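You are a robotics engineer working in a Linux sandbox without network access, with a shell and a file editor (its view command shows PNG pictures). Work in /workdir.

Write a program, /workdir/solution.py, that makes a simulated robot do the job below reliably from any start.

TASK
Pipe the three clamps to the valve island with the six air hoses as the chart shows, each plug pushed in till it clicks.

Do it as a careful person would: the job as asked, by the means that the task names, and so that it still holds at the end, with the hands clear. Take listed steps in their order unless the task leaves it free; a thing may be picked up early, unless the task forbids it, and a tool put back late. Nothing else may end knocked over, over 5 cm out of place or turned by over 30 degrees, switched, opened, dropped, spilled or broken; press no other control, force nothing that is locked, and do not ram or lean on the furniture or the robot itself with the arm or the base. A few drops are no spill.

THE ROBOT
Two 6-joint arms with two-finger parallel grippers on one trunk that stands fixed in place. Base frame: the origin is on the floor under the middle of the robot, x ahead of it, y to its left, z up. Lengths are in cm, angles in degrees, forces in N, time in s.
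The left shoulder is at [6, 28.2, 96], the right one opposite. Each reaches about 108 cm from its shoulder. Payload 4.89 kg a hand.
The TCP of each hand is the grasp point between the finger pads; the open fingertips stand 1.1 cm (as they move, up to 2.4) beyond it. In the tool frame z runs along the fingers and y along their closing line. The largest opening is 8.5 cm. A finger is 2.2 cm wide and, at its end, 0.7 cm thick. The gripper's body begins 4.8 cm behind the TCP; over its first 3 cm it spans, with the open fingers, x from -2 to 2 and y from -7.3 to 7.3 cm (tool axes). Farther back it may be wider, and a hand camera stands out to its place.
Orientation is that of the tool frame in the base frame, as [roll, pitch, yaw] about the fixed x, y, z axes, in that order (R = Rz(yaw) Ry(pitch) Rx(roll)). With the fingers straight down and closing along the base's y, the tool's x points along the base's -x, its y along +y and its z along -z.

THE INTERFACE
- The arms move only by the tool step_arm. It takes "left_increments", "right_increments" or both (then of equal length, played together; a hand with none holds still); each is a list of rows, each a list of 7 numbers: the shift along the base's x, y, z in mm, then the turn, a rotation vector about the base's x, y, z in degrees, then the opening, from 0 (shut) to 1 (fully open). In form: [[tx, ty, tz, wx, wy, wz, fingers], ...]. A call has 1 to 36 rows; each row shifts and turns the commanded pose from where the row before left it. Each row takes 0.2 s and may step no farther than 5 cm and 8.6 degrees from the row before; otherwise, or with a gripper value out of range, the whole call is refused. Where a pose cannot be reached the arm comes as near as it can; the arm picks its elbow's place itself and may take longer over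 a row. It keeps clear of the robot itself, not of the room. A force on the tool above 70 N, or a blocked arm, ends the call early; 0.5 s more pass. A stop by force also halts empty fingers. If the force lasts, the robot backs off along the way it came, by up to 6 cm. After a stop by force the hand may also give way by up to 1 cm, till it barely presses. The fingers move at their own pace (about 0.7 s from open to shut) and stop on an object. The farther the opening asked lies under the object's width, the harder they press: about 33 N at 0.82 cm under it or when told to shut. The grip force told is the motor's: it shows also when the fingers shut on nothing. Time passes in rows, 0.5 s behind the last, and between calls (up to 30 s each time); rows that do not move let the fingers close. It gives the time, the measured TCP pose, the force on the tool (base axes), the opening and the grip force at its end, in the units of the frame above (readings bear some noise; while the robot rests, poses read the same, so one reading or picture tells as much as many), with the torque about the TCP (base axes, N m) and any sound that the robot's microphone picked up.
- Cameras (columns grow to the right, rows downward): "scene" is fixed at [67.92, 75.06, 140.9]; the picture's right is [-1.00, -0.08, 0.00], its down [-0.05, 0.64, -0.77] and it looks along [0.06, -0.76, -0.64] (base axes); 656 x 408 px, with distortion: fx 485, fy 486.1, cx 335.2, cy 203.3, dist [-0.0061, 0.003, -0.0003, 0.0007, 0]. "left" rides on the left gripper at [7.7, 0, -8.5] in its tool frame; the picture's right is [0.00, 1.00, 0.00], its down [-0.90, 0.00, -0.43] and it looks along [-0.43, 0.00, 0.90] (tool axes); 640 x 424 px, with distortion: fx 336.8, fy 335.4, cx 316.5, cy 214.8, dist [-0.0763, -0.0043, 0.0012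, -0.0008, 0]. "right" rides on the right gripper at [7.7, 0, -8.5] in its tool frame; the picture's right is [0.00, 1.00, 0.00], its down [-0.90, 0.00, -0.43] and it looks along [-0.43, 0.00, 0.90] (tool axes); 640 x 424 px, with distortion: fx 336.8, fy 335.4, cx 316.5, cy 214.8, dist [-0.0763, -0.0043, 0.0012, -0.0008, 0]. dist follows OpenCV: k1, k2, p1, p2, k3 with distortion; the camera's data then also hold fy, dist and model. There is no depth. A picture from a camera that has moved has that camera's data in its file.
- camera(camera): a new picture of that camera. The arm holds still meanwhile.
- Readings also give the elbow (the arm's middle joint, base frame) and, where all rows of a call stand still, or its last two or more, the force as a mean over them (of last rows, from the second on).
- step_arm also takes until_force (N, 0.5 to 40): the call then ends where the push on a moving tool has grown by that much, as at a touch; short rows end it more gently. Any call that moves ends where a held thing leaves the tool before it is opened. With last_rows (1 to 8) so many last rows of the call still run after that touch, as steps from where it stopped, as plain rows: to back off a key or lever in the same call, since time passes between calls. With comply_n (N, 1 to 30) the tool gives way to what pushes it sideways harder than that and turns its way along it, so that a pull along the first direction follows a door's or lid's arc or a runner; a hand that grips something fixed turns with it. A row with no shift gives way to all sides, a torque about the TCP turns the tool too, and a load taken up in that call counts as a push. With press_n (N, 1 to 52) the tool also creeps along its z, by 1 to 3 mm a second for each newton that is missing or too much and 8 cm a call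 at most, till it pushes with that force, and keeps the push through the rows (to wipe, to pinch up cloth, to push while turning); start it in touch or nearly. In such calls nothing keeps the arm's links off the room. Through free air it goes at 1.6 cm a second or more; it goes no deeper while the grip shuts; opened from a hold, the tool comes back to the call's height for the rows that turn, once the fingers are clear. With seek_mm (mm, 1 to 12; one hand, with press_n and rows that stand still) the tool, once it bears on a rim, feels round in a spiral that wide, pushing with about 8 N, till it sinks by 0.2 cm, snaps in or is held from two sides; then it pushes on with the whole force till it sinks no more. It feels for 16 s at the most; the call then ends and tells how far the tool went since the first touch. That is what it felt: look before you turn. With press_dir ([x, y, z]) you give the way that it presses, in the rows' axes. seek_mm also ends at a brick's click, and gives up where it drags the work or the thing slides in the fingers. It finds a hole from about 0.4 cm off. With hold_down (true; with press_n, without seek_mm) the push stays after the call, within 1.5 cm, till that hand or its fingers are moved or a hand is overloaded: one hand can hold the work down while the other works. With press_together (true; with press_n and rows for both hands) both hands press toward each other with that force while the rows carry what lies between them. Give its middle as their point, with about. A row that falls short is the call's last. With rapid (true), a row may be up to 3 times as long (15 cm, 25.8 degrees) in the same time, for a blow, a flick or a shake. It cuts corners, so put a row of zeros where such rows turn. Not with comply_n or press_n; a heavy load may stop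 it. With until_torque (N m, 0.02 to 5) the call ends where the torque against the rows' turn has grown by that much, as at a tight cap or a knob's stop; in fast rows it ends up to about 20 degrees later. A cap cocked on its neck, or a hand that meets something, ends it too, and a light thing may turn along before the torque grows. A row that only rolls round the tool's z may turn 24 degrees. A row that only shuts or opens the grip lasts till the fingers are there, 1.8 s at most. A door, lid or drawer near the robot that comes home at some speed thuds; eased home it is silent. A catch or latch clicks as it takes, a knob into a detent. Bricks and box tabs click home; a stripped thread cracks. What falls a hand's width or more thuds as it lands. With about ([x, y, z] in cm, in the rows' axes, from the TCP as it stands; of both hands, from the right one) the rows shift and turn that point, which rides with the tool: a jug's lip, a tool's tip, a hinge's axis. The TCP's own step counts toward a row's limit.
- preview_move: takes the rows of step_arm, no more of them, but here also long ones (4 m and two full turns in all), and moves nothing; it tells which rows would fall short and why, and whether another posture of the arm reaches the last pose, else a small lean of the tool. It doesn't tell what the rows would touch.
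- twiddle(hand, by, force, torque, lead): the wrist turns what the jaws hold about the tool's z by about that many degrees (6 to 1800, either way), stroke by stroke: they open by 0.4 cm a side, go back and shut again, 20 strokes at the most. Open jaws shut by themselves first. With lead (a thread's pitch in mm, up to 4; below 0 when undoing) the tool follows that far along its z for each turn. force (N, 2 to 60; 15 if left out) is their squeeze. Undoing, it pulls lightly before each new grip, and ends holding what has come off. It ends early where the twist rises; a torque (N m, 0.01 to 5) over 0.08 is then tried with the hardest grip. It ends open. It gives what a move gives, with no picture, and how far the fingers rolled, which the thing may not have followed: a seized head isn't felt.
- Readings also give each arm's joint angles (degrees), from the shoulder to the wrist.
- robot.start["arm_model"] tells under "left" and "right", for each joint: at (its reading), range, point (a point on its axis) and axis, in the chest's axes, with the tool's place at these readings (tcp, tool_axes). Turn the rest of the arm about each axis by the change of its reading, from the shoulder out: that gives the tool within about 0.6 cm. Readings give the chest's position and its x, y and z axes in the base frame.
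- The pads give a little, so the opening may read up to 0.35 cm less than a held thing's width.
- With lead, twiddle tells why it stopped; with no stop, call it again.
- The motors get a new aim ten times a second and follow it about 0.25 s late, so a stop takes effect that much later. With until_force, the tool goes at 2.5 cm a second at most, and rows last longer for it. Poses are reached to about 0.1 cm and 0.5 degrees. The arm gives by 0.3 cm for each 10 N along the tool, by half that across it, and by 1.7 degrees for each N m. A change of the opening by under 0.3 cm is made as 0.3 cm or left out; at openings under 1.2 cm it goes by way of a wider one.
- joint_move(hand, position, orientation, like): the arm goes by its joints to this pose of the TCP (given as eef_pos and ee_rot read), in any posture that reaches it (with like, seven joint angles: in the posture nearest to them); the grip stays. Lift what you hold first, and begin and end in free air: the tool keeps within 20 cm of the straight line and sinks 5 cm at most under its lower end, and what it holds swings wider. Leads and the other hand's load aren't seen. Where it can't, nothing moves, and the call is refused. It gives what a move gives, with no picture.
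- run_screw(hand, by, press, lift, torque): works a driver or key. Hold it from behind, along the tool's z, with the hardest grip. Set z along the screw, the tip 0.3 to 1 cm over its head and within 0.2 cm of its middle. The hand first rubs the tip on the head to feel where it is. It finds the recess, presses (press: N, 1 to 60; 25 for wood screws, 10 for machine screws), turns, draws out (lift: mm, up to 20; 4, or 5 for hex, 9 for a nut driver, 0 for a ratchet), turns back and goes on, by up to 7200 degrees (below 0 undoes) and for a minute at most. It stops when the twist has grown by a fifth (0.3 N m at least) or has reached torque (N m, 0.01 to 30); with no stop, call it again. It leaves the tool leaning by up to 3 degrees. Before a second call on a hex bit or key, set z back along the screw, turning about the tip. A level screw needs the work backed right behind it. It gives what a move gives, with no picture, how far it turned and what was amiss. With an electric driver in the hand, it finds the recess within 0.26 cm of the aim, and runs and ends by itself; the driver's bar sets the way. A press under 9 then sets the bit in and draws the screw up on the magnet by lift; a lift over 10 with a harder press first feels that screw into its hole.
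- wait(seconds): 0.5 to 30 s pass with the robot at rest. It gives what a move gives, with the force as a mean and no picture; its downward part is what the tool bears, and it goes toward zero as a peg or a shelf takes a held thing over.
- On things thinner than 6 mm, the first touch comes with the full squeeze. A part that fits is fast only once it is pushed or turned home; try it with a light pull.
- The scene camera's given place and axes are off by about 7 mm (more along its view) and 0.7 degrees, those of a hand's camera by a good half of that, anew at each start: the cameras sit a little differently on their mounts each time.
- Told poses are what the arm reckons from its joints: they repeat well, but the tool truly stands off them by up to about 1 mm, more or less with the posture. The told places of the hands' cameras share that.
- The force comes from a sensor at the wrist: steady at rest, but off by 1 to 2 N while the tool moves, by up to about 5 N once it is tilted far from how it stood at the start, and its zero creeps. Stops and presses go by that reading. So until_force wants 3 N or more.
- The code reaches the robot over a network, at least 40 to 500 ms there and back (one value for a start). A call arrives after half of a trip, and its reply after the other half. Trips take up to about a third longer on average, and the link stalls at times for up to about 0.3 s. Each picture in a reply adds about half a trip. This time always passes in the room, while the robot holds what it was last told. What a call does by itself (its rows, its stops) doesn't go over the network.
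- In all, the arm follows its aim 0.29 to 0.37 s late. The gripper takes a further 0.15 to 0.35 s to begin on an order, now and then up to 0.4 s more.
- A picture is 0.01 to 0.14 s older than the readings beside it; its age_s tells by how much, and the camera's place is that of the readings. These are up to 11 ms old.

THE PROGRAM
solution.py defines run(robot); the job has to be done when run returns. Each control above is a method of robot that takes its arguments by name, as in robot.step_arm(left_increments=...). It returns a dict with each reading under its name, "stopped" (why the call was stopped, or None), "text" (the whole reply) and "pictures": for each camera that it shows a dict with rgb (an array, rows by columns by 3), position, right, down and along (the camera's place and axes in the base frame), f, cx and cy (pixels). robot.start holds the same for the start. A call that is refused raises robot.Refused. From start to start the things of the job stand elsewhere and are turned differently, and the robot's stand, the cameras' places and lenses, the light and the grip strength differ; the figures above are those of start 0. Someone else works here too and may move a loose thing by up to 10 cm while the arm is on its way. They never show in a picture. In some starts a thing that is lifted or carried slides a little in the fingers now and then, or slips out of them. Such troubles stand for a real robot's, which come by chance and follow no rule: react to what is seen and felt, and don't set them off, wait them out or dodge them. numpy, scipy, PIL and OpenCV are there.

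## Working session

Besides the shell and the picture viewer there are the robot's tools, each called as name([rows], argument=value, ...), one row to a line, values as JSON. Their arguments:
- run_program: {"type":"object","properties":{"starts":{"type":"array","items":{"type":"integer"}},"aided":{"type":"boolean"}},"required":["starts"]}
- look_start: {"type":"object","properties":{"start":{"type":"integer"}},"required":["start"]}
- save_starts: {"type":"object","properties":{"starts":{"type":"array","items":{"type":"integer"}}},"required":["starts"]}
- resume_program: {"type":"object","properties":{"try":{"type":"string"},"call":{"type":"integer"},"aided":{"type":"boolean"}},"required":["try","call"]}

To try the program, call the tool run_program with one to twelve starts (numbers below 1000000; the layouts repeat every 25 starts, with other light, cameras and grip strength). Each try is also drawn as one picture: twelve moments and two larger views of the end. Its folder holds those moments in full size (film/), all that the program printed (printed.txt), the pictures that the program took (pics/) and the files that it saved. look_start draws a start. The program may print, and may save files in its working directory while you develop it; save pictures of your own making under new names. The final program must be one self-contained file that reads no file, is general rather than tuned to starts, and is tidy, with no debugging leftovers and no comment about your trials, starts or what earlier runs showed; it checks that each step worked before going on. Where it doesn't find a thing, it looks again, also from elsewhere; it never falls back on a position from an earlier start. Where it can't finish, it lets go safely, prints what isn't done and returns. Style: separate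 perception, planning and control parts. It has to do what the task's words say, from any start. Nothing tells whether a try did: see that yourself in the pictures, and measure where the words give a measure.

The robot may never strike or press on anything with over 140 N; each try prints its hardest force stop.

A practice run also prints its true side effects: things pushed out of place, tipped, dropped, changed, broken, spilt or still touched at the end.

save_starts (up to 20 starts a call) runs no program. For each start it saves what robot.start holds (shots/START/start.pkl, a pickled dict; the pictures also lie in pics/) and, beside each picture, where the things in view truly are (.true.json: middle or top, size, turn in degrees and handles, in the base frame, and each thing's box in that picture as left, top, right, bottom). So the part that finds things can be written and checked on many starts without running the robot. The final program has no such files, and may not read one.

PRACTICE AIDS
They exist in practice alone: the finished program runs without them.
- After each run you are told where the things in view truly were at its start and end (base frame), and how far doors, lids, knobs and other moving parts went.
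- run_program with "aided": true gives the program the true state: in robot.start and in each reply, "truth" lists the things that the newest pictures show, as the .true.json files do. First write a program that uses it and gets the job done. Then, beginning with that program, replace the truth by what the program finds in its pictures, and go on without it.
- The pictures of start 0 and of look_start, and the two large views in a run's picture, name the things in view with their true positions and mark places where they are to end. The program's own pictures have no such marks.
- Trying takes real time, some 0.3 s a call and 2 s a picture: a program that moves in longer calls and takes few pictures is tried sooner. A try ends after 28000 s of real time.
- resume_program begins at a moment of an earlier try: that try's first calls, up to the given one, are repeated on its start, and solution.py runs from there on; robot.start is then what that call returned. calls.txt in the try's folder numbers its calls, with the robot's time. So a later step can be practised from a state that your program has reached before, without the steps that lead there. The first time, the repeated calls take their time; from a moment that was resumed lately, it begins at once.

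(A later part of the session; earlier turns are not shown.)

run_program(starts=[0,1,2,3,5,6,8,11,12,17,19,22], aided=true)

```text
start 0: the program ran to its end; ended at 719 s after 288 calls; force stops 0; side effects: none; picture: runs/042_start0/film.png
truly, at the start (base frame, cm): blue air hose middle [69.4, 34.3, 74.3]; blue hose plug middle [82.0, 34.6, 74.7], turned -100.0 degrees; blue hose plug middle [81.1, 29.8, 74.7], turned -100.0 degrees; red air hose middle [71.5, 19.0, 74.3]; red hose plug middle [84.1, 17.6, 74.7], turned -107.0 degrees; red hose plug middle [82.6, 13.0, 74.7], turned -107.0 degrees; red air hose middle [67.9, 9.2, 74.3]; red hose plug middle [80.2, 6.5, 74.7], turned -113.0 degrees; red hose plug middle [78.2, 2.1, 74.7], turned -113.0 degrees; blue air hose middle [66.3, -5.0, 74.3]; blue hose plug middle [78.7, -3.5, 74.7], turned -94.0 degrees; blue hose plug middle [78.4, -8.3, 74.7], turned -94.0 degrees; red air hose middle [63.5, -16.1, 74.3]; red hose plug middle [76.1, -16.9, 74.7], turned -105.0 degrees; red hose plug middle [74.8, -21.5, 74.7], turned -105.0 degrees; blue air hose middle [62.8, -31.9, 74.3]
truly, at the end (base frame, cm): blue air hose middle [76.2, 17.6, 76.3]; blue hose plug middle [87.6, 27.6, 78.0], turned -90.0 degrees; blue hose plug middle [87.6, 8.0, 78.0], turned -90.0 degrees; red air hose middle [76.2, 13.8, 75.9]; red hose plug middle [87.6, 23.4, 78.0], turned -90.0 degrees; red hose plug middle [87.5, 4.0, 78.0], turned -90.0 degrees; red air hose middle [77.6, -1.7, 76.2]; red hose plug middle [87.6, 12.0, 78.0], turned -90.0 degrees; red hose plug middle [87.5, -15.6, 78.0], turned -90.0 degrees; blue air hose middle [77.6, 2.3, 76.1]; blue hose plug middle [87.6, 16.0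, 78.0], turned -90.0 degrees; blue hose plug middle [87.5, -11.4, 78.0], turned -90.0 degrees; red air hose middle [76.6, -15.2, 76.1]; red hose plug middle [87.5, -4.0, 78.0], turned -90.0 degrees; red hose plug middle [87.5, -26.6, 78.0], turned -90.0 degrees; blue air hose middle [76.5, -11.1, 76.2]
PRINT Looking again: a blue plug has slipped out of the fingers | PRINT Looking again: a red plug has slipped out of the fingers | PRINT All six hoses are fitted as the chart shows. | real 1930 cpu 50 calls 288

start 1: the program ran to its end; ended at 772 s after 283 calls; force stops 0; side effects: none; picture: runs/042_start1/film.png
truly, at the start (base frame, cm): blue air hose middle [69.6, 39.0, 74.3]; blue hose plug middle [81.3, 34.7, 74.7], turned -121.0 degrees; blue hose plug middle [78.8, 30.6, 74.7], turned -121.0 degrees; red air hose middle [58.3, 12.6, 74.3]; red hose plug middle [69.7, 18.0, 74.7], turned -75.0 degrees; red hose plug middle [70.9, 13.4, 74.7], turned -75.0 degrees; red air hose middle [66.9, 8.7, 74.3]; red hose plug middle [78.5, 14.4, 74.7], turned -84.0 degrees; red hose plug middle [79.0, 9.6, 74.7], turned -84.0 degrees; blue air hose middle [58.4, -1.8, 74.5]; blue hose plug middle [70.0, -0.2, 74.9], turned 104.0 degrees; blue hose plug middle [70.3, -5.5, 74.7], turned 69.0 degrees; red air hose middle [66.4, -12.2, 74.3]; red hose plug middle [78.9, -13.0, 74.7], turned -106.0 degrees; red hose plug middle [77.8, -17.7, 74.7], turned -105.0 degrees; blue air hose middle [61.3, -25.0, 74.3]
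truly, at the end (base frame, cm): blue air hose middle [71.2, 17.5, 76.2]; blue hose plug middle [82.6, 27.6, 78.0], turned -90.0 degrees; blue hose plug middle [82.5, 8.0, 78.0], turned -90.0 degrees; red air hose middle [72.5, -1.5, 76.2]; red hose plug middle [82.5, 12.0, 78.0], turned -89.0 degrees; red hose plug middle [82.5, -15.6, 78.0], turned -91.0 degrees; red air hose middle [71.2, 12.8, 76.1]; red hose plug middle [82.5, 23.4, 78.0], turned -90.0 degrees; red hose plug middle [82.6, 4.0, 78.0], turned -90.0 degrees; blue air hose middle [73.0, 1.6, 76.3]; blue hose plug middle [82.5, -11.4, 78.0], turned 90.0 degrees; blue hose plug middle [82.5, 16.0, 78.0], turned 91.0 degrees; red air hose middle [71.6, -15.2, 76.2]; red hose plug middle [82.5, -4.0, 78.0], turned -90.0 degrees; red hose plug middle [82.5, -26.6, 78.0], turned -90.0 degrees; blue air hose middle [71.5, -11.2, 76.2]
PRINT All six hoses are fitted as the chart shows. | real 1922 cpu 50 calls 283

start 2: the program ran to its end; ended at 697 s after 265 calls; force stops 0; side effects: none; picture: runs/042_start2/film.png
truly, at the start (base frame, cm): blue air hose middle [66.1, 26.0, 74.3]; blue hose plug middle [78.6, 27.2, 74.7], turned -95.0 degrees; blue hose plug middle [78.2, 22.5, 74.7], turned -95.0 degrees; red air hose middle [62.3, 11.6, 74.3]; red hose plug middle [74.9, 11.7, 74.7], turned -101.0 degrees; red hose plug middle [74.0, 7.0, 74.7], turned -101.0 degrees; red air hose middle [71.2, -4.8, 74.3]; red hose plug middle [81.2, 2.9, 74.7], turned -63.0 degrees; red hose plug middle [83.2, -1.4, 74.7], turned -63.0 degrees; blue air hose middle [63.7, -10.2, 74.5]; blue hose plug middle [75.9, -8.0, 74.8], turned -93.0 degrees; blue hose plug middle [76.2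, -13.2, 74.7], turned -93.0 degrees; red air hose middle [69.1, -23.4, 74.3]; red hose plug middle [80.7, -18.7, 74.7], turned -79.0 degrees; red hose plug middle [81.6, -23.4, 74.7], turned -79.0 degrees; blue air hose middle [65.8, -38.8, 74.3]
truly, at the end (base frame, cm): blue air hose middle [76.2, 12.8, 76.2]; blue hose plug middle [87.5, 22.6, 78.0], turned -90.0 degrees; blue hose plug middle [87.6, 3.0, 78.0], turned -90.0 degrees; red air hose middle [76.5, 9.7, 76.1]; red hose plug middle [87.6, 18.4, 78.0], turned -90.0 degrees; red hose plug middle [87.5, -1.0, 78.0], turned -90.0 degrees; red air hose middle [77.8, -5.5, 76.3]; red hose plug middle [87.5, 7.0, 78.0], turned -90.0 degrees; red hose plug middle [87.5, -20.6, 78.0], turned -91.0 degrees; blue air hose middle [77.6, -3.0, 76.2]; blue hose plug middle [87.6, 11.0, 78.0], turned -90.0 degrees; blue hose plug middle [87.5, -16.4, 78.0], turned -90.0 degrees; red air hose middle [76.6, -20.2, 76.1]; red hose plug middle [87.5, -9.0, 78.0], turned -90.0 degrees; red hose plug middle [87.5, -31.6, 78.0], turned -90.0 degrees; blue air hose middle [76.5, -16.1, 76.3]
PRINT All six hoses are fitted as the chart shows. | real 1905 cpu 49 calls 265

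start 3: the program ran to its end; ended at 983 s after 346 calls; force stops 0; side effects: none; picture: runs/042_start3/film.png
truly, at the start (base frame, cm): blue air hose middle [70.1, 30.9, 74.3]; blue hose plug middle [82.5, 28.7, 74.7], turned -111.0 degrees; blue hose plug middle [80.8, 24.2, 74.7], turned -111.0 degrees; red air hose middle [69.3, 14.4, 74.3]; red hose plug middle [81.8, 13.1, 74.7], turned -107.0 degrees; red hose plug middle [80.4, 8.5, 74.7], turned -107.0 degrees; red air hose middle [70.5, -1.2, 74.3]; red hose plug middle [81.9, 4.0, 74.7], turned -76.0 degrees; red hose plug middle [83.0, -0.7, 74.7], turned -76.0 degrees; blue air hose middle [71.4, -11.3, 74.3]; blue hose plug middle [83.7, -8.8, 74.7], turned -89.0 degrees; blue hose plug middle [83.8, -13.6, 74.7], turned -89.0 degrees; red air hose middle [67.8, -19.3, 74.3]; red hose plug middle [80.4, -19.4, 74.7], turned -102.0 degrees; red hose plug middle [79.4, -24.1, 74.7], turned -102.0 degrees; blue air hose middle [69.0, -38.4, 74.3]
truly, at the end (base frame, cm): blue air hose middle [76.2, 12.8, 76.1]; blue hose plug middle [87.6, 22.6, 78.0], turned -90.0 degrees; blue hose plug middle [87.5, 3.0, 78.0], turned -90.0 degrees; red air hose middle [76.2, 8.8, 75.9]; red hose plug middle [87.5, 18.4, 78.0], turned -90.0 degrees; red hose plug middle [87.5, -1.0, 78.0], turned -90.0 degrees; red air hose middle [77.6, -6.6, 76.0]; red hose plug middle [87.5, 7.0, 78.0], turned -89.0 degrees; red hose plug middle [87.5, -20.6, 78.0], turned -91.0 degrees; blue air hose middle [77.5, -2.7, 76.5]; blue hose plug middle [87.5, -16.4, 78.0], turned 89.0 degrees; blue hose plug middle [87.5, 11.0, 78.0], turned 91.0 degrees; red air hose middle [76.6, -20.3, 76.3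]; red hose plug middle [87.5, -9.0, 78.0], turned -90.0 degrees; red hose plug middle [87.5, -31.6, 78.0], turned -90.0 degrees; blue air hose middle [76.5, -16.1, 76.1]
PRINT All six hoses are fitted as the chart shows. | real 2478 cpu 52 calls 346

start 5: the program ran to its end; ended at 710 s after 273 calls; force stops 0; side effects: none; picture: runs/042_start5/film.png
truly, at the start (base frame, cm): blue air hose middle [57.4, 39.9, 74.3]; blue hose plug middle [69.1, 35.4, 74.7], turned -122.0 degrees; blue hose plug middle [66.5, 31.3, 74.7], turned -122.0 degrees; red air hose middle [58.2, 19.0, 74.3]; red hose plug middle [69.7, 24.2, 74.7], turned -77.0 degrees; red hose plug middle [70.8, 19.5, 74.7], turned -77.0 degrees; red air hose middle [61.8, 6.8, 74.3]; red hose plug middle [73.7, 10.7, 74.7], turned -83.0 degrees; red hose plug middle [74.3, 5.9, 74.7], turned -83.0 degrees; blue air hose middle [60.7, -1.1, 74.3]; blue hose plug middle [72.8, 2.3, 74.7], turned -86.0 degrees; blue hose plug middle [73.1, -2.5, 74.7], turned -86.0 degrees; red air hose middle [58.8, -11.6, 74.3]; red hose plug middle [71.4, -10.8, 74.7], turned -98.0 degrees; red hose plug middle [70.7, -15.6, 74.7], turned -98.0 degrees; blue air hose middle [62.7, -29.8, 74.3]
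truly, at the end (base frame, cm): blue air hose middle [66.2, 22.5, 76.3]; blue hose plug middle [77.6, 32.6, 78.0], turned -90.0 degrees; blue hose plug middle [77.6, 13.0, 78.0], turned -90.0 degrees; red air hose middle [66.2, 18.7, 75.9]; red hose plug middle [77.6, 28.4, 78.0], turned -90.0 degrees; red hose plug middle [77.6, 9.0, 78.0], turned -90.0 degrees; red air hose middle [67.6, 3.9, 76.3]; red hose plug middle [77.6, 17.0, 78.0], turned -90.0 degrees; red hose plug middle [77.5, -10.6, 78.0], turned -91.0 degrees; blue air hose middle [67.7, 6.9, 76.2]; blue hose plug middle [77.5, 21.0, 78.0], turned -89.0 degrees; blue hose plug middle [77.5, -6.4, 78.0], turned -91.0 degrees; red air hose middle [66.6, -10.3, 76.1]; red hose plug middle [77.5, 1.0, 78.0], turned -90.0 degrees; red hose plug middle [77.5, -21.6, 78.0], turned -90.0 degrees; blue air hose middle [66.5, -6.2, 76.3]
PRINT All six hoses are fitted as the chart shows. | real 1840 cpu 45 calls 273

start 6: the program ran to its end; ended at 825 s after 344 calls; force stops 0; side effects: none; picture: runs/042_start6/film.png
truly, at the start (base frame, cm): blue air hose middle [66.5, 18.9, 74.7]; blue hose plug middle [76.9, 25.6, 74.7], turned 126.0 degrees; blue hose plug middle [78.2, 20.7, 74.8], turned 93.0 degrees; red air hose middle [64.9, 19.8, 74.3]; red hose plug middle [77.3, 14.9, 74.7], turned -119.0 degrees; red hose plug middle [73.2, 11.4, 74.7], turned -118.0 degrees; red air hose middle [63.1, -0.3, 74.3]; red hose plug middle [75.6, 0.7, 74.7], turned -96.0 degrees; red hose plug middle [75.1, -4.1, 74.7], turned -96.0 degrees; blue air hose middle [56.8, -16.1, 74.3]; blue hose plug middle [68.7, -12.0, 74.7], turned -82.0 degrees; blue hose plug middle [69.4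, -16.7, 74.7], turned -82.0 degrees; red air hose middle [63.4, -26.5, 74.3]; red hose plug middle [75.9, -25.5, 74.7], turned -97.0 degrees; red hose plug middle [75.4, -30.3, 74.7], turned -97.0 degrees; blue air hose middle [55.3, -40.3, 74.3]
truly, at the end (base frame, cm): blue air hose middle [71.2, 7.4, 76.2]; blue hose plug middle [82.5, -2.0, 78.0], turned 90.0 degrees; blue hose plug middle [82.6, 17.6, 78.0], turned 90.0 degrees; red air hose middle [71.5, 5.3, 76.2]; red hose plug middle [82.6, 13.4, 78.0], turned -90.0 degrees; red hose plug middle [82.5, -6.0, 78.0], turned -90.0 degrees; red air hose middle [72.8, -10.6, 76.7]; red hose plug middle [82.5, 2.0, 78.0], turned -89.0 degrees; red hose plug middle [82.5, -25.6, 78.0], turned -91.0 degrees; blue air hose middle [72.8, -8.2, 76.3]; blue hose plug middle [82.5, 6.0, 78.0], turned -90.0 degrees; blue hose plug middle [82.5, -21.4, 78.0], turned -90.0 degrees; red air hose middle [71.7, -24.7, 76.0]; red hose plug middle [82.5, -14.0, 78.0], turned -90.0 degrees; red hose plug middle [82.5, -36.6, 78.0], turned -90.0 degrees; blue air hose middle [71.5, -20.9, 76.6]
PRINT Looking again: a red plug has slipped out of the fingers | PRINT Looking again: a blue plug has slipped out of the fingers | PRINT Looking again: a red plug has slipped out of the fingers | PRINT All six hoses are fitted as the chart shows. | real 2199 cpu 60 calls 344

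start 8: the program ran to its end; ended at 821 s after 311 calls; force stops 0; side effects: none; picture: runs/042_start8/film.png
truly, at the start (base frame, cm): blue air hose middle [67.9, 23.5, 74.3]; blue hose plug middle [80.5, 23.6, 74.7], turned -100.0 degrees; blue hose plug middle [79.6, 18.9, 74.7], turned -100.0 degrees; red air hose middle [60.9, 5.2, 74.3]; red hose plug middle [73.4, 6.7, 74.7], turned -94.0 degrees; red hose plug middle [73.0, 2.0, 74.7], turned -94.0 degrees; red air hose middle [64.6, -8.5, 74.5]; red hose plug middle [76.0, -3.7, 74.7], turned -77.0 degrees; red hose plug middle [77.2, -8.1, 74.7], turned -79.0 degrees; blue air hose middle [63.4, -14.5, 74.5]; blue hose plug middle [76.0, -15.7, 74.7], turned 88.0 degrees; blue hose plug middle [73.5, -19.4, 74.9], turned 54.0 degrees; red air hose middle [59.5, -26.5, 74.3]; red hose plug middle [71.6, -22.6, 74.7], turned -83.0 degrees; red hose plug middle [71.9, -27.4, 74.7], turned -81.0 degrees; blue air hose middle [50.5, -31.9, 74.3]
truly, at the end (base frame, cm): blue air hose middle [71.2, 7.8, 76.2]; blue hose plug middle [82.6, 17.6, 78.0], turned -90.0 degrees; blue hose plug middle [82.5, -2.0, 78.0], turned -90.0 degrees; red air hose middle [71.2, 3.9, 76.0]; red hose plug middle [82.6, 13.4, 78.0], turned -90.0 degrees; red hose plug middle [82.5, -6.0, 78.0], turned -90.0 degrees; red air hose middle [72.6, -11.1, 76.3]; red hose plug middle [82.5, 2.0, 78.0], turned -90.0 degrees; red hose plug middle [82.5, -25.6, 78.0], turned -91.0 degrees; blue air hose middle [72.8, -8.5, 76.5]; blue hose plug middle [82.5, -21.4, 78.0], turned 90.0 degrees; blue hose plug middle [82.6, 6.0, 78.0], turned 90.0 degrees; red air hose middle [71.8, -24.4, 76.3]; red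 hose plug middle [82.5, -14.0, 78.0], turned -90.0 degrees; red hose plug middle [82.5, -36.6, 78.0], turned -90.0 degrees; blue air hose middle [71.6, -22.1, 76.3]
PRINT Looking again: something lies under the fingers | PRINT Looking again: a red plug has slipped out of the fingers | PRINT Looking again: a blue plug did not go in | PRINT All six hoses are fitted as the chart shows. | real 2121 cpu 66 calls 311

start 11: the program ran to its end; ended at 770 s after 281 calls; force stops 0; side effects: none; picture: runs/042_start11/film.png
truly, at the start (base frame, cm): blue air hose middle [56.6, 42.8, 74.3]; blue hose plug middle [68.2, 38.0, 74.7], turned -124.0 degrees; blue hose plug middle [65.6, 34.0, 74.7], turned -124.0 degrees; red air hose middle [60.8, 18.0, 74.3]; red hose plug middle [70.8, 25.7, 74.7], turned -63.0 degrees; red hose plug middle [72.9, 21.4, 74.7], turned -63.0 degrees; red air hose middle [54.7, 11.1, 74.5]; red hose plug middle [66.2, 16.0, 74.8], turned -76.0 degrees; red hose plug middle [67.4, 11.1, 74.7], turned -80.0 degrees; blue air hose middle [54.9, -0.2, 74.3]; blue hose plug middle [67.5, 0.1, 74.7], turned -99.0 degrees; blue hose plug middle [66.7, -4.6, 74.7], turned -99.0 degrees; red air hose middle [60.9, -14.1, 74.3]; red hose plug middle [73.4, -12.1, 74.7], turned -92.0 degrees; red hose plug middle [73.2, -16.9, 74.7], turned -92.0 degrees; blue air hose middle [64.1, -27.3, 74.3]
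truly, at the end (base frame, cm): blue air hose middle [66.2, 22.4, 76.4]; blue hose plug middle [77.6, 32.6, 78.0], turned -90.0 degrees; blue hose plug middle [77.6, 13.0, 78.0], turned -90.0 degrees; red air hose middle [66.6, 19.8, 76.1]; red hose plug middle [77.6, 28.4, 78.0], turned -90.0 degrees; red hose plug middle [77.6, 9.0, 78.0], turned -90.0 degrees; red air hose middle [67.9, 4.4, 76.1]; red hose plug middle [77.6, 17.0, 78.0], turned -90.0 degrees; red hose plug middle [77.5, -10.6, 78.0], turned -91.0 degrees; blue air hose middle [67.6, 6.9, 76.2]; blue hose plug middle [77.6, 21.0, 78.0], turned -90.0 degrees; blue hose plug middle [77.5, -6.4, 78.0], turned -90.0 degrees; red air hose middle [66.6, -10.3, 76.3]; red hose plug middle [77.5, 1.0, 78.0], turned -90.0 degrees; red hose plug middle [77.5, -21.6, 78.0], turned -90.0 degrees; blue air hose middle [66.6, -6.2, 76.1]
PRINT Looking again: something lies under the fingers | PRINT All six hoses are fitted as the chart shows. | real 1967 cpu 44 calls 281

start 12: the program ran to its end; ended at 695 s after 268 calls; force stops 0; side effects: none; picture: runs/042_start12/film.png
truly, at the start (base frame, cm): blue air hose middle [79.9, 28.2, 74.3]; blue hose plug middle [91.4, 33.4, 74.7], turned -77.0 degrees; blue hose plug middle [92.4, 28.7, 74.7], turned -77.0 degrees; red air hose middle [64.6, 12.3, 74.3]; red hose plug middle [77.1, 13.9, 74.7], turned -94.0 degrees; red hose plug middle [76.7, 9.1, 74.7], turned -94.0 degrees; red air hose middle [65.7, 2.3, 74.3]; red hose plug middle [78.2, 3.8, 74.7], turned -95.0 degrees; red hose plug middle [77.8, -1.0, 74.7], turned -95.0 degrees; blue air hose middle [70.0, -9.2, 74.3]; blue hose plug middle [82.5, -7.6, 74.7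], turned -94.0 degrees; blue hose plug middle [82.2, -12.4, 74.7], turned -94.0 degrees; red air hose middle [60.6, -15.9, 74.3]; red hose plug middle [73.1, -16.7, 74.7], turned -105.0 degrees; red hose plug middle [71.9, -21.4, 74.7], turned -105.0 degrees; blue air hose middle [65.4, -35.2, 74.3]
truly, at the end (base frame, cm): blue air hose middle [76.1, 12.6, 76.2]; blue hose plug middle [87.6, 22.6, 78.0], turned -90.0 degrees; blue hose plug middle [87.5, 3.0, 78.0], turned -90.0 degrees; red air hose middle [76.2, 8.8, 75.9]; red hose plug middle [87.6, 18.4, 78.0], turned -90.0 degrees; red hose plug middle [87.5, -1.0, 78.0], turned -90.0 degrees; red air hose middle [77.5, -6.8, 76.4]; red hose plug middle [87.5, 7.0, 78.0], turned -90.0 degrees; red hose plug middle [87.5, -20.6, 78.0], turned -90.0 degrees; blue air hose middle [77.6, -2.8, 76.1]; blue hose plug middle [87.6, 11.0, 78.0], turned -90.0 degrees; blue hose plug middle [87.5, -16.4, 78.0], turned -90.0 degrees; red air hose middle [76.9, -19.3, 76.3]; red hose plug middle [87.5, -9.0, 78.0], turned -90.0 degrees; red hose plug middle [87.5, -31.6, 78.0], turned -90.0 degrees; blue air hose middle [76.6, -16.7, 76.1]
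PRINT All six hoses are fitted as the chart shows. | real 1868 cpu 42 calls 268

start 17: the program ran to its end; ended at 678 s after 265 calls; force stops 0; side effects: none; picture: runs/042_start17/film.png
truly, at the start (base frame, cm): blue air hose middle [70.7, 29.2, 74.3]; blue hose plug middle [82.6, 33.2, 74.7], turned -82.0 degrees; blue hose plug middle [83.3, 28.4, 74.7], turned -81.0 degrees; red air hose middle [64.2, 19.5, 74.3]; red hose plug middle [76.3, 15.7, 74.7], turned -119.0 degrees; red hose plug middle [73.7, 11.7, 74.7], turned -119.0 degrees; red air hose middle [68.8, 8.7, 74.3]; red hose plug middle [81.5, 8.7, 74.7], turned -104.0 degrees; red hose plug middle [80.3, 4.1, 74.7], turned -104.0 degrees; blue air hose middle [70.9, -7.8, 74.3]; blue hose plug middle [83.2, -5.5, 74.7], turned -91.0 degrees; blue hose plug middle [83.2, -10.3, 74.7], turned -91.0 degrees; red air hose middle [64.2, -19.6, 74.5]; red hose plug middle [75.5, -13.7, 74.8], turned -72.0 degrees; red hose plug middle [76.6, -18.3, 74.9], turned -74.0 degrees; blue air hose middle [72.7, -18.6, 74.4]
truly, at the end (base frame, cm): blue air hose middle [76.1, 17.6, 76.3]; blue hose plug middle [87.6, 27.6, 78.0], turned -90.0 degrees; blue hose plug middle [87.6, 8.0, 78.0], turned -90.0 degrees; red air hose middle [76.2, 13.7, 75.9]; red hose plug middle [87.5, 23.4, 78.0], turned -90.0 degrees; red hose plug middle [87.5, 4.0, 78.0], turned -90.0 degrees; red air hose middle [77.6, -1.9, 76.1]; red hose plug middle [87.6, 12.0, 78.0], turned -90.0 degrees; red hose plug middle [87.5, -15.6, 78.0], turned -90.0 degrees; blue air hose middle [77.5, 2.4, 76.3]; blue hose plug middle [87.5, 16.0, 78.0], turned -89.0 degrees; blue hose plug middle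 [87.5, -11.4, 78.0], turned -91.0 degrees; red air hose middle [76.7, -14.5, 76.1]; red hose plug middle [87.5, -4.0, 78.0], turned -90.0 degrees; red hose plug middle [87.5, -26.6, 78.0], turned -91.0 degrees; blue air hose middle [76.7, -12.0, 76.3]
PRINT All six hoses are fitted as the chart shows. | real 1870 cpu 49 calls 265

start 19: the program ran to its end; ended at 828 s after 322 calls; force stops 0; side effects: none; picture: runs/042_start19/film.png
truly, at the start (base frame, cm): blue air hose middle [66.1, 22.4, 74.3]; blue hose plug middle [74.8, 31.5, 74.7], turned -55.0 degrees; blue hose plug middle [77.6, 27.5, 74.7], turned -55.0 degrees; red air hose middle [55.3, 10.9, 74.3]; red hose plug middle [67.6, 13.8, 74.7], turned -88.0 degrees; red hose plug middle [67.7, 9.0, 74.7], turned -88.0 degrees; red air hose middle [54.8, -4.0, 74.3]; red hose plug middle [66.2, 1.3, 74.7], turned -76.0 degrees; red hose plug middle [67.4, -3.3, 74.7], turned -76.0 degrees; blue air hose middle [52.7, -16.0, 74.5]; blue hose plug middle [64.3, -10.1, 74.7], turned -73.0 degrees; blue hose plug middle [64.6, -14.8, 74.8], turned -68.0 degrees; red air hose middle [62.7, -19.8, 74.3]; red hose plug middle [75.0, -17.6, 74.7], turned -90.0 degrees; red hose plug middle [75.0, -22.3, 74.7], turned -91.0 degrees; blue air hose middle [54.9, -28.5, 74.3]
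truly, at the end (base frame, cm): blue air hose middle [66.2, 12.6, 76.2]; blue hose plug middle [77.6, 22.6, 78.0], turned -90.0 degrees; blue hose plug middle [77.6, 3.0, 78.0], turned -90.0 degrees; red air hose middle [66.2, 8.7, 76.1]; red hose plug middle [77.6, 18.4, 78.0], turned -90.0 degrees; red hose plug middle [77.5, -1.0, 78.0], turned -90.0 degrees; red air hose middle [67.8, -6.3, 76.2]; red hose plug middle [77.6, 7.0, 78.0], turned -90.0 degrees; red hose plug middle [77.5, -20.6, 78.0], turned -91.0 degrees; blue air hose middle [67.6, -3.6, 76.3]; blue hose plug middle [77.5, 10.9, 78.0], turned -89.0 degrees; blue hose plug middle [77.5, -16.4, 78.0], turned -90.0 degrees; red air hose middle [66.8, -20.1, 76.2]; red hose plug middle [77.5, -9.0, 78.0], turned -90.0 degrees; red hose plug middle [77.5, -31.6, 78.0], turned -90.0 degrees; blue air hose middle [66.9, -17.7, 76.3]
PRINT Looking again: the fingers missed a red plug and closed to 0.36  | PRINT All six hoses are fitted as the chart shows. | real 2158 cpu 59 calls 322

start 22: the program ran to its end; ended at 711 s after 281 calls; force stops 0; side effects: none; picture: runs/042_start22/film.png
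truly, at the start (base frame, cm): blue air hose middle [66.4, 37.0, 74.3]; blue hose plug middle [78.6, 33.9, 74.7], turned -115.0 degrees; blue hose plug middle [76.5, 29.5, 74.7], turned -115.0 degrees; red air hose middle [66.1, 18.4, 74.3]; red hose plug middle [78.7, 17.5, 74.7], turned -105.0 degrees; red hose plug middle [77.4, 12.9, 74.7], turned -105.0 degrees; red air hose middle [65.4, -0.9, 74.9]; red hose plug middle [75.3, 6.7, 74.7], turned -63.0 degrees; red hose plug middle [77.4, 2.4, 74.7], turned -63.0 degrees; blue air hose middle [58.3, -0.2, 74.3]; blue hose plug middle [70.6, -2.6, 74.7], turned -112.0 degrees; blue hose plug middle [68.8, -7.1, 74.7], turned -112.0 degrees; red air hose middle [65.6, -14.8, 74.3]; red hose plug middle [78.2, -15.3, 74.7], turned -104.0 degrees; red hose plug middle [77.1, -20.0, 74.7], turned -104.0 degrees; blue air hose middle [54.9, -27.0, 74.3]
truly, at the end (base frame, cm): blue air hose middle [71.2, 17.8, 76.2]; blue hose plug middle [82.6, 27.6, 78.0], turned -90.0 degrees; blue hose plug middle [82.5, 8.0, 78.0], turned -90.0 degrees; red air hose middle [71.3, 14.7, 76.0]; red hose plug middle [82.6, 23.4, 78.0], turned -90.0 degrees; red hose plug middle [82.5, 4.0, 78.0], turned -91.0 degrees; red air hose middle [72.7, -0.9, 76.5]; red hose plug middle [82.5, 12.0, 78.0], turned -89.0 degrees; red hose plug middle [82.5, -15.6, 78.0], turned -91.0 degrees; blue air hose middle [72.7, 1.5, 76.3]; blue hose plug middle [82.6, 16.0, 78.0], turned -90.0 degrees; blue hose plug middle [82.5, -11.4, 78.0], turned -90.0 degrees; red air hose middle [71.7, -14.9, 76.1]; red hose plug middle [82.5, -4.0, 78.0], turned -90.0 degrees; red hose plug middle [82.5, -26.6, 78.0], turned -90.0 degrees; blue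 air hose middle [71.5, -10.9, 76.6]
PRINT All six hoses are fitted as the chart shows. | real 1982 cpu 47 calls 281
```

```bash
cd /workdir && ls dev src runs | head -150 && python3 dev/brief.py '042_*' | tail -80
```

```text
dev:
ba0.py
base0.py
brief.py
build.sh
cal008.pkl
cap_held.py
clean.py
col.py
dedupe.py
edit.py
ends.py
extra.py
extra2.py
gaps.pkl
held009.pkl
hook.py
lib.py
mkresume.py
mp.py
obs0.pkl
offline.py
pics.py
replay.py
scramble.py
sheet.py
src_019
src_028
src_030
src_031b
src_040
state.py
t1.py
t10.py
t11.py
t12.py
t13.py
t14.py
t15.py
t16.py
t17.py
t18.py
t19.py
t2.py
t20.py
t21.py
t22.py
t23.py
t24.py
t25.py
t26.py
t27.py
t28.py
t29.py
t3.py
t30.py
t31.py
t4.py
t5.py
t6.py
t7.py
t8.py
t9.py
tri0.py
unused.py

runs:
003_start0
004_start0
005_start0
006_start0
007_start0
008_start1
008_start10
008_start12
008_start15
008_start2
008_start25
008_start3
008_start4
008_start5
008_start6
008_start7
008_start8
009_start0
009_start3
009_start5
010_start0
010_start3
010_start5
011_start0
012_start0
013_start3
014_start3
015_start1
015_start10
015_start12
015_start14
015_start15
015_start21
015_start22
015_start24
015_start4
016_start1
016_start10
016_start14
016_start15
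016_start21
016_start22
016_start23
016_start24
016_start4
017_start22
018_start22
019_start102
019_start103
019_start106
019_start107
019_start108
019_start109
019_start110
019_start113
019_start116
019_start117
019_start119
019_start122
020_start116
021_start109
022_start116
023_start100
023_start101
023_start104
023_start105
023_start111
023_start112
023_start114
023_start115
023_start118
023_start120
023_start121
023_start123
024_start118
025_start123
026_start104
027_start124
027_start127
027_start129
027_start131
027_start134
027_start135
.5.1.2
#114 4 b(-11.2,-12.8,h-72) 8 c0.36 r0 o2.5 z2.50 SLIDE3.4/1.0 held p-1 s1.00 0.01,0.21,-0.04 ok0.7 held p-1 s0.92 -0.14,-0.03,-0.05 room0.75 NOSNAP SNAP .7
#151 11 r(-8.1,-15.4,h-21) 11 c1.08 r15 o2.7 z2.75 BACK2.9 held p0 s0.92 0.21,-0.02,0.02 room1.29 SNAP .6
#184 1 b(-7.3,-22.7,h-42) 10 c0.23 r0 o2.7 z2.55 held p0 s1.00 0.42,-0.02,0.02 room1.01 SNAP .3.9.4.0
#264 seats !! DONE n12 -0.12..-0.08 
===== 042_start19  chart ok bench 74.06 real 2158 cpu 59 calls 322
#55 0 b(-14.2,-10.5,h21) 8 c0.36 r0 o2.5 z2.50 SLIDE3.4/1.0 held p-0 s0.79 -0.12,0.12,-0.01 ok0.9 held p-0 s0.88 -0.04,0.09,-0.01 room0.90 SNAP 
#74 1 b(-10.4,-0.6,h45) 2 c0.40 l0 o2.5 z2.50 SLIDE-2.6/1.6 BACK2.9 held p-0 s0.96 -0.13,-0.01,-0.02 ok0.4 held p0 s0.96 -0.07,0.16,-0.02 room0.47 SNAP .6.10
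#126 7 r(-3.6,-13.4,h-10) 7 nogrip nogrip nogrip haul0.29 HAUL@(-9,-12)by(-7,0) r0 o1.3 z2.45 .7.11.9
#186 8 r(-8.3,11.0,h39) 3 c0.83 l0 o2.5 z2.50 SLIDE4.9/0.0 !! the fingers missed a red plug and closed to 0.36 cm 
#198 8 r(-5.2,14.0,h59) 3 c2.66 haul1.07 HAUL@(-7,11)by(-0,-7) l0 o1.3 z2.45 
#210 8 r(-2.1,10.8,h43) 3 nogrip nogrip nogrip haul0.33 HAUL@(-8,6)by(-4,-6) l0 o1.3 z2.45 
#222 8 r(-2.5,6.4,h22) 3 c0.01 l15 o2.7 z2.75 BACK1.5 held p1 s0.88 -0.11,0.15,-0.01 room0.46 SNAP 
#239 11 r(-12.5,9.1,h51) 5 c0.69 r0 o2.5 z2.50 SLIDE4.9/0.0 held p-0 s0.96 -0.09,-0.02,-0.01 ok0.8 held p0 s1.00 -0.10,0.09,-0.01 room0.76 SNAP .1
#274 3 b(-1.3,31.8,h35) 4 nogrip nogrip nogrip haul0.33 HAUL@(-6,29)by(-6,-3) l0 o1.3 z2.45 
#286 3 b(-6.2,28.2,h27) 4 c0.41 l0 o2.5 z2.50 SLIDE-2.6/1.6 held p-0 s0.92 -0.13,0.09,-0.02 ok0.4 held p-0 s1.00 -0.03,0.16,-0.01 room0.49 SNAP .0
#321 seats !! DONE n12 -0.17..-0.08 
===== 042_start2  chart ok bench 73.95 real 1905 cpu 49 calls 265
.3
#73 10 r(-2.8,3.5,h-4) 9 c0.00 r15 o2.7 z2.75 BACK1.5 held p0 s0.96 0.01,0.08,0.01 room0.55 SNAP 
#90 2 b(-6.0,16.5,h31) 4 c0.00 l15 o2.7 z2.75 held p-2 s0.92 0.29,0.01,-0.02 room0.89 NOSNAP SNAP .0
#124 11 r(-15.0,11.4,h-11) 5 c1.57 haul0.36 HAUL@(-21,13)by(-5,-5) l0 o1.3 z2.45 .5.1.2
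#184 4 b(-5.5,-13.0,h-57) 8 c0.38 r15 o2.7 z2.75 held p-0 s0.96 0.01,0.07,-0.00 room0.61 SNAP .7.11.6.10
#264 seats !! DONE n12 -0.14..-0.05 
===== 042_start22  chart ok bench 73.97 real 1982 cpu 47 calls 281
.7.11
#88 9 r(-6.5,1.7,h23) 9 c0.36 r0 o2.5 z2.50 SLIDE3.4/1.0 held p-0 s0.83 -0.04,-0.06,-0.01 ok0.8 held p-0 s0.75 0.07,-0.03,-0.01 room0.98 SNAP .3.1
#139 6 r(-9.5,-0.3,h-52) 5 c0.00 l15 o2.7 z2.75 held p1 s0.83 -0.43,-0.10,-0.00 room0.21 NOSNAP NOSNAP NOCLICK SNAG 
#159 seats n6 -0.11..0.04 
#159 6 PRESS 5 l15 o2.6 z6.01 SNAP .4.0.2
#218 0 b(-7.4,-13.5,h-60) 8 c3.77 haul1.58 HAUL@(-9,-11)by(-6,-4) r0 o2.0 z2.55 GUARD SNAG .8.6.10
#280 seats !! DONE n12 -0.12..-0.07 
===== 042_start3  chart ok bench 74.00 real 2478 cpu 52 calls 346
.3
#87 6 r(-2.6,3.8,h1) 9 c0.00 r15 o2.7 z2.75 BACK1.5 held p0 s0.96 -0.12,0.15,-0.01 room0.48 SNAP .1
#120 10 r(-14.2,-1.1,h-63) 5 c0.36 r15 o2.5 z2.70 SLIDE3.4/1.0 held p-2 s0.96 -0.35,1.04,-0.22 REGRIP-0.2 held p-1 s1.00 -0.71,0.13,-0.06 room0.05 
#140 seats g- n3 -0.12..-0.09 
#143 10 r(-3.8,3.4,h-31) 5 c0.00 r15 o2.7 z2.75 held p-8 s0.92 0.13,0.11,0.00 room0.79 NOSNAP SNAP .4.0
#193 2 b(-6.8,-8.3,h77) 2 c0.36 r25 o2.5 z2.74 SLIDE3.4/1.0 held p1 s0.79 0.03,-0.01,0.02 ok1.0 held p2 s0.92 -0.05,0.15,0.05 room0.96 seek[0.61,-0.05,-0.35] NOSNAP NOSNAP NOCLICK 
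#213 seats n7 -0.15..0.65 
#213 2 PRESS 2 l15 o2.6 z6.00 SNAP .8
#240 4 b(-14.7,-21.5,h-25) 6 c0.00 r15 o2.7 z2.75 BACK0.7 held p1 s0.92 0.02,0.14,0.02 room0.67 SNAP 
#257 0 b(-15.9,-25.4,h-49) 10 c0.00 r15 o2.7 z2.75 BACK2.1 held p0 s0.88 0.01,0.11,0.00 room0.62 NOSNAP NOSNAP NOCLICK SNAG 
#277 seats n10 -0.14..0.64 
#277 0 PRESS 10 r15 o2.6 z6.01 NOSNAP SNAP SNAG 
#292 8 r(-11.9,-17.1,h104) 7 c0.36 r0 o2.5 z2.50 SLIDE3.4/1.0 held p-11 s0.92 0.19,-0.54,-0.11 ok0.3 held p-9 s1.00 -0.49,0.14,-0.15 room0.38 NOSNAP SNAP SNAG SNAG 
#317 9 r(-1.8,-17.1,h-2) 11 nogrip nogrip nogrip haul1.60 HAUL@(-9,-17)by(-14,4) r0 o1.3 z2.49 .11
#345 seats !! DONE n12 -0.14..-0.07 
===== 042_start5  chart ok bench 74.00 real 1840 cpu 45 calls 273
.8.2
#106 6 r(-15.6,21.3,h40) 1 c0.57 l0 o2.5 z2.50 SLIDE-3.4/1.0 held p-0 s0.96 -0.14,0.06,-0.02 ok0.5 held p-0 s1.00 -0.11,0.14,-0.02 room0.42 SNAP .5.7.11.3
#189 11 r(-10.1,-10.0,h-52) 9 c0.54 r0 o2.5 z2.50 SLIDE3.4/1.0 held p-0 s0.83 -0.07,0.06,-0.01 ok0.7 held p-0 s0.96 -0.07,0.06,-0.01 room0.75 SNAP .6.10.4.0
#272 seats !! DONE n12 -0.14..-0.03 
===== 042_start6  chart ok bench 73.99 real 2199 cpu 60 calls 344
#65 7 r(-15.1,5.3,h47) 3 c0.00 l15 o2.7 z2.75 GUARD !! a red plug has slipped out of the fingers 
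#76 7 r(-14.3,4.8,h46) 3 c0.38 l0 o2.5 z2.50 SLIDE3.4/1.0 held p-0 s0.92 -0.02,0.01,-0.02 ok1.0 held p-1 s0.96 -0.03,-0.01,-0.01 room0.97 SNAP .9
#111 4 b(-6.8,21.8,h10) 4 raised 0.3 c0.26 l15 o2.2 z3.06 held p0 s0.92 -0.12,-0.00,-0.01 room0.54 NOSNAP NOSNAP NOCLICK SNAG SNAG 
#133 seats n3 -0.15..0.58 
#133 4 PRESS 4 r15 o2.6 z5.99 SNAP .0
#160 11 r(-10.7,20.9,h-29) 5 c0.00 r15 o2.7 z2.75 held p0 s0.96 -0.00,-0.01,-0.01 room0.65 seek[1.01,0.04,-0.32] SNAP 
#177 10 r(-2.3,25.5,h34) 1 nogrip nogrip nogrip haul0.29 HAUL@(-6,23)by(-3,-6) l0 o1.3 z2.45 
#189 10 r(-1.1,19.6,h10) 1 c0.08 l15 o2.7 z2.75 BACK1.5 held p-1 s0.88 0.23,-0.02,-0.00 room1.23 SNAP 
#206 1 b(-14.5,-3.0,h8) 2 c0.36 l0 o2.5 z2.50 SLIDE3.4/1.0 held p-1 s0.96 -0.03,-0.01,-0.02 ok0.9 held p0 s1.00 0.01,-0.02,0.00 room0.98 SNAP 
#225 0 b(-11.5,-11.7,h-49) 8 c0.00 r15 o2.7 z2.75 GUARD !! a blue plug has slipped out of the fingers 
#236 0 b(-12.3,-13.3,h-67) 8 c0.36 r0 o2.5 z2.50 SLIDE3.4/1.0 held p0 s0.71 0.01,0.06,-0.00 ok0.9 held p-0 s0.75 -0.02,-0.01,-0.01 room0.92 SNAP 
#255 6 r(-4.4,-8.9,h-17) 7 c0.00 r15 o2.7 z2.75 GUARD !! a red plug has slipped out of the fingers 
#266 6 r(-3.9,-8.9,h-24) 7 c1.79 haul0.34 HAUL@(-9,-7)by(-0,7) r0 o1.3 z2.45 .11
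#294 6 r(-5.5,3.2,h31) 7 c1.42 r25 o2.7 z2.79 BACK3.2 held p-1 s0.92 -0.13,-0.02,-0.05 room1.00 SNAP .6.10
#343 seats !! DONE n12 -0.12..-0.06 
===== 042_start8  chart ok bench 73.90 real 2121 cpu 66 calls 311
#48 10 r(-6.6,1.2,h11) 9 c1.51 haul1.69 r0 o2.5 z2.50 SLIDE3.4/1.0 !! something lies under the fingers 
#56 10 r(-6.7,1.2,h10) 9 c3.34 haul1.51 HAUL@(-18,-1)by(-6,4) r0 o1.3 z2.45 
#68 10 r(-12.2,2.2,h0) 9 c1.15 r0 o2.5 z2.50 SLIDE4.9/0.0 held p-0 s1.00 0.00,0.10,-0.01 ok0.9 held p0 s0.83 0.01,0.07,-0.00 room0.90 SNAP .3
#103 8 r(-15.2,10.9,h45) 1 c0.00 l15 o2.7 z2.75 GUARD !! a red plug has slipped out of the fingers 
#114 8 r(-14.8,11.7,h43) 1 c0.36 l0 o2.5 z2.50 SLIDE3.4/1.0 held p-0 s0.75 -0.20,0.10,-0.01 ok0.9 held p0 s0.79 0.00,0.22,-0.00 room0.95 SNAP .5.4.0
#181 4 b(-10.2,-9.8,h-36) 8 c0.46 r0 o2.5 z2.50 SLIDE3.4/1.0 held p2 s0.83 0.04,-0.02,0.05 ok1.0 held p2 s0.96 0.10,0.06,0.06 room1.06 seek[0.23,-0.56,0.12] held p2 s0.83 -0.07,-0.02,0.07 room1.03 seek[0.2,0.39,0.03] PUTDOWN(-9,-1)h-0 !! a blue plug did not go in 
#207 2 b(-9.5,4.1,h43) 8 c0.34 r15 o2.7 z2.75 BACK2.6 held p0 s1.00 0.02,0.09,-0.00 room1.14 SNAP .2
#240 0 b(-21.7,-18.0,h11) 6 c0.49 r0 o2.5 z2.50 SLIDE3.4/1.0 held p-0 s0.92 -0.01,0.12,-0.02 ok1.0 held p-0 s0.92 0.04,0.09,-0.00 room1.05 SNAP .10.7
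#291 7 r(-8.3,-19.6,h-37) 11 c0.50 r0 o2.5 z2.50 SLIDE-3.4/1.0 held p-0 s1.00 -0.03,0.02,-0.00 ok0.5 held p0 s0.88 0.02,0.09,-0.00 room0.51 SNAP 
#310 seats !! DONE n12 -0.17..-0.09 
```

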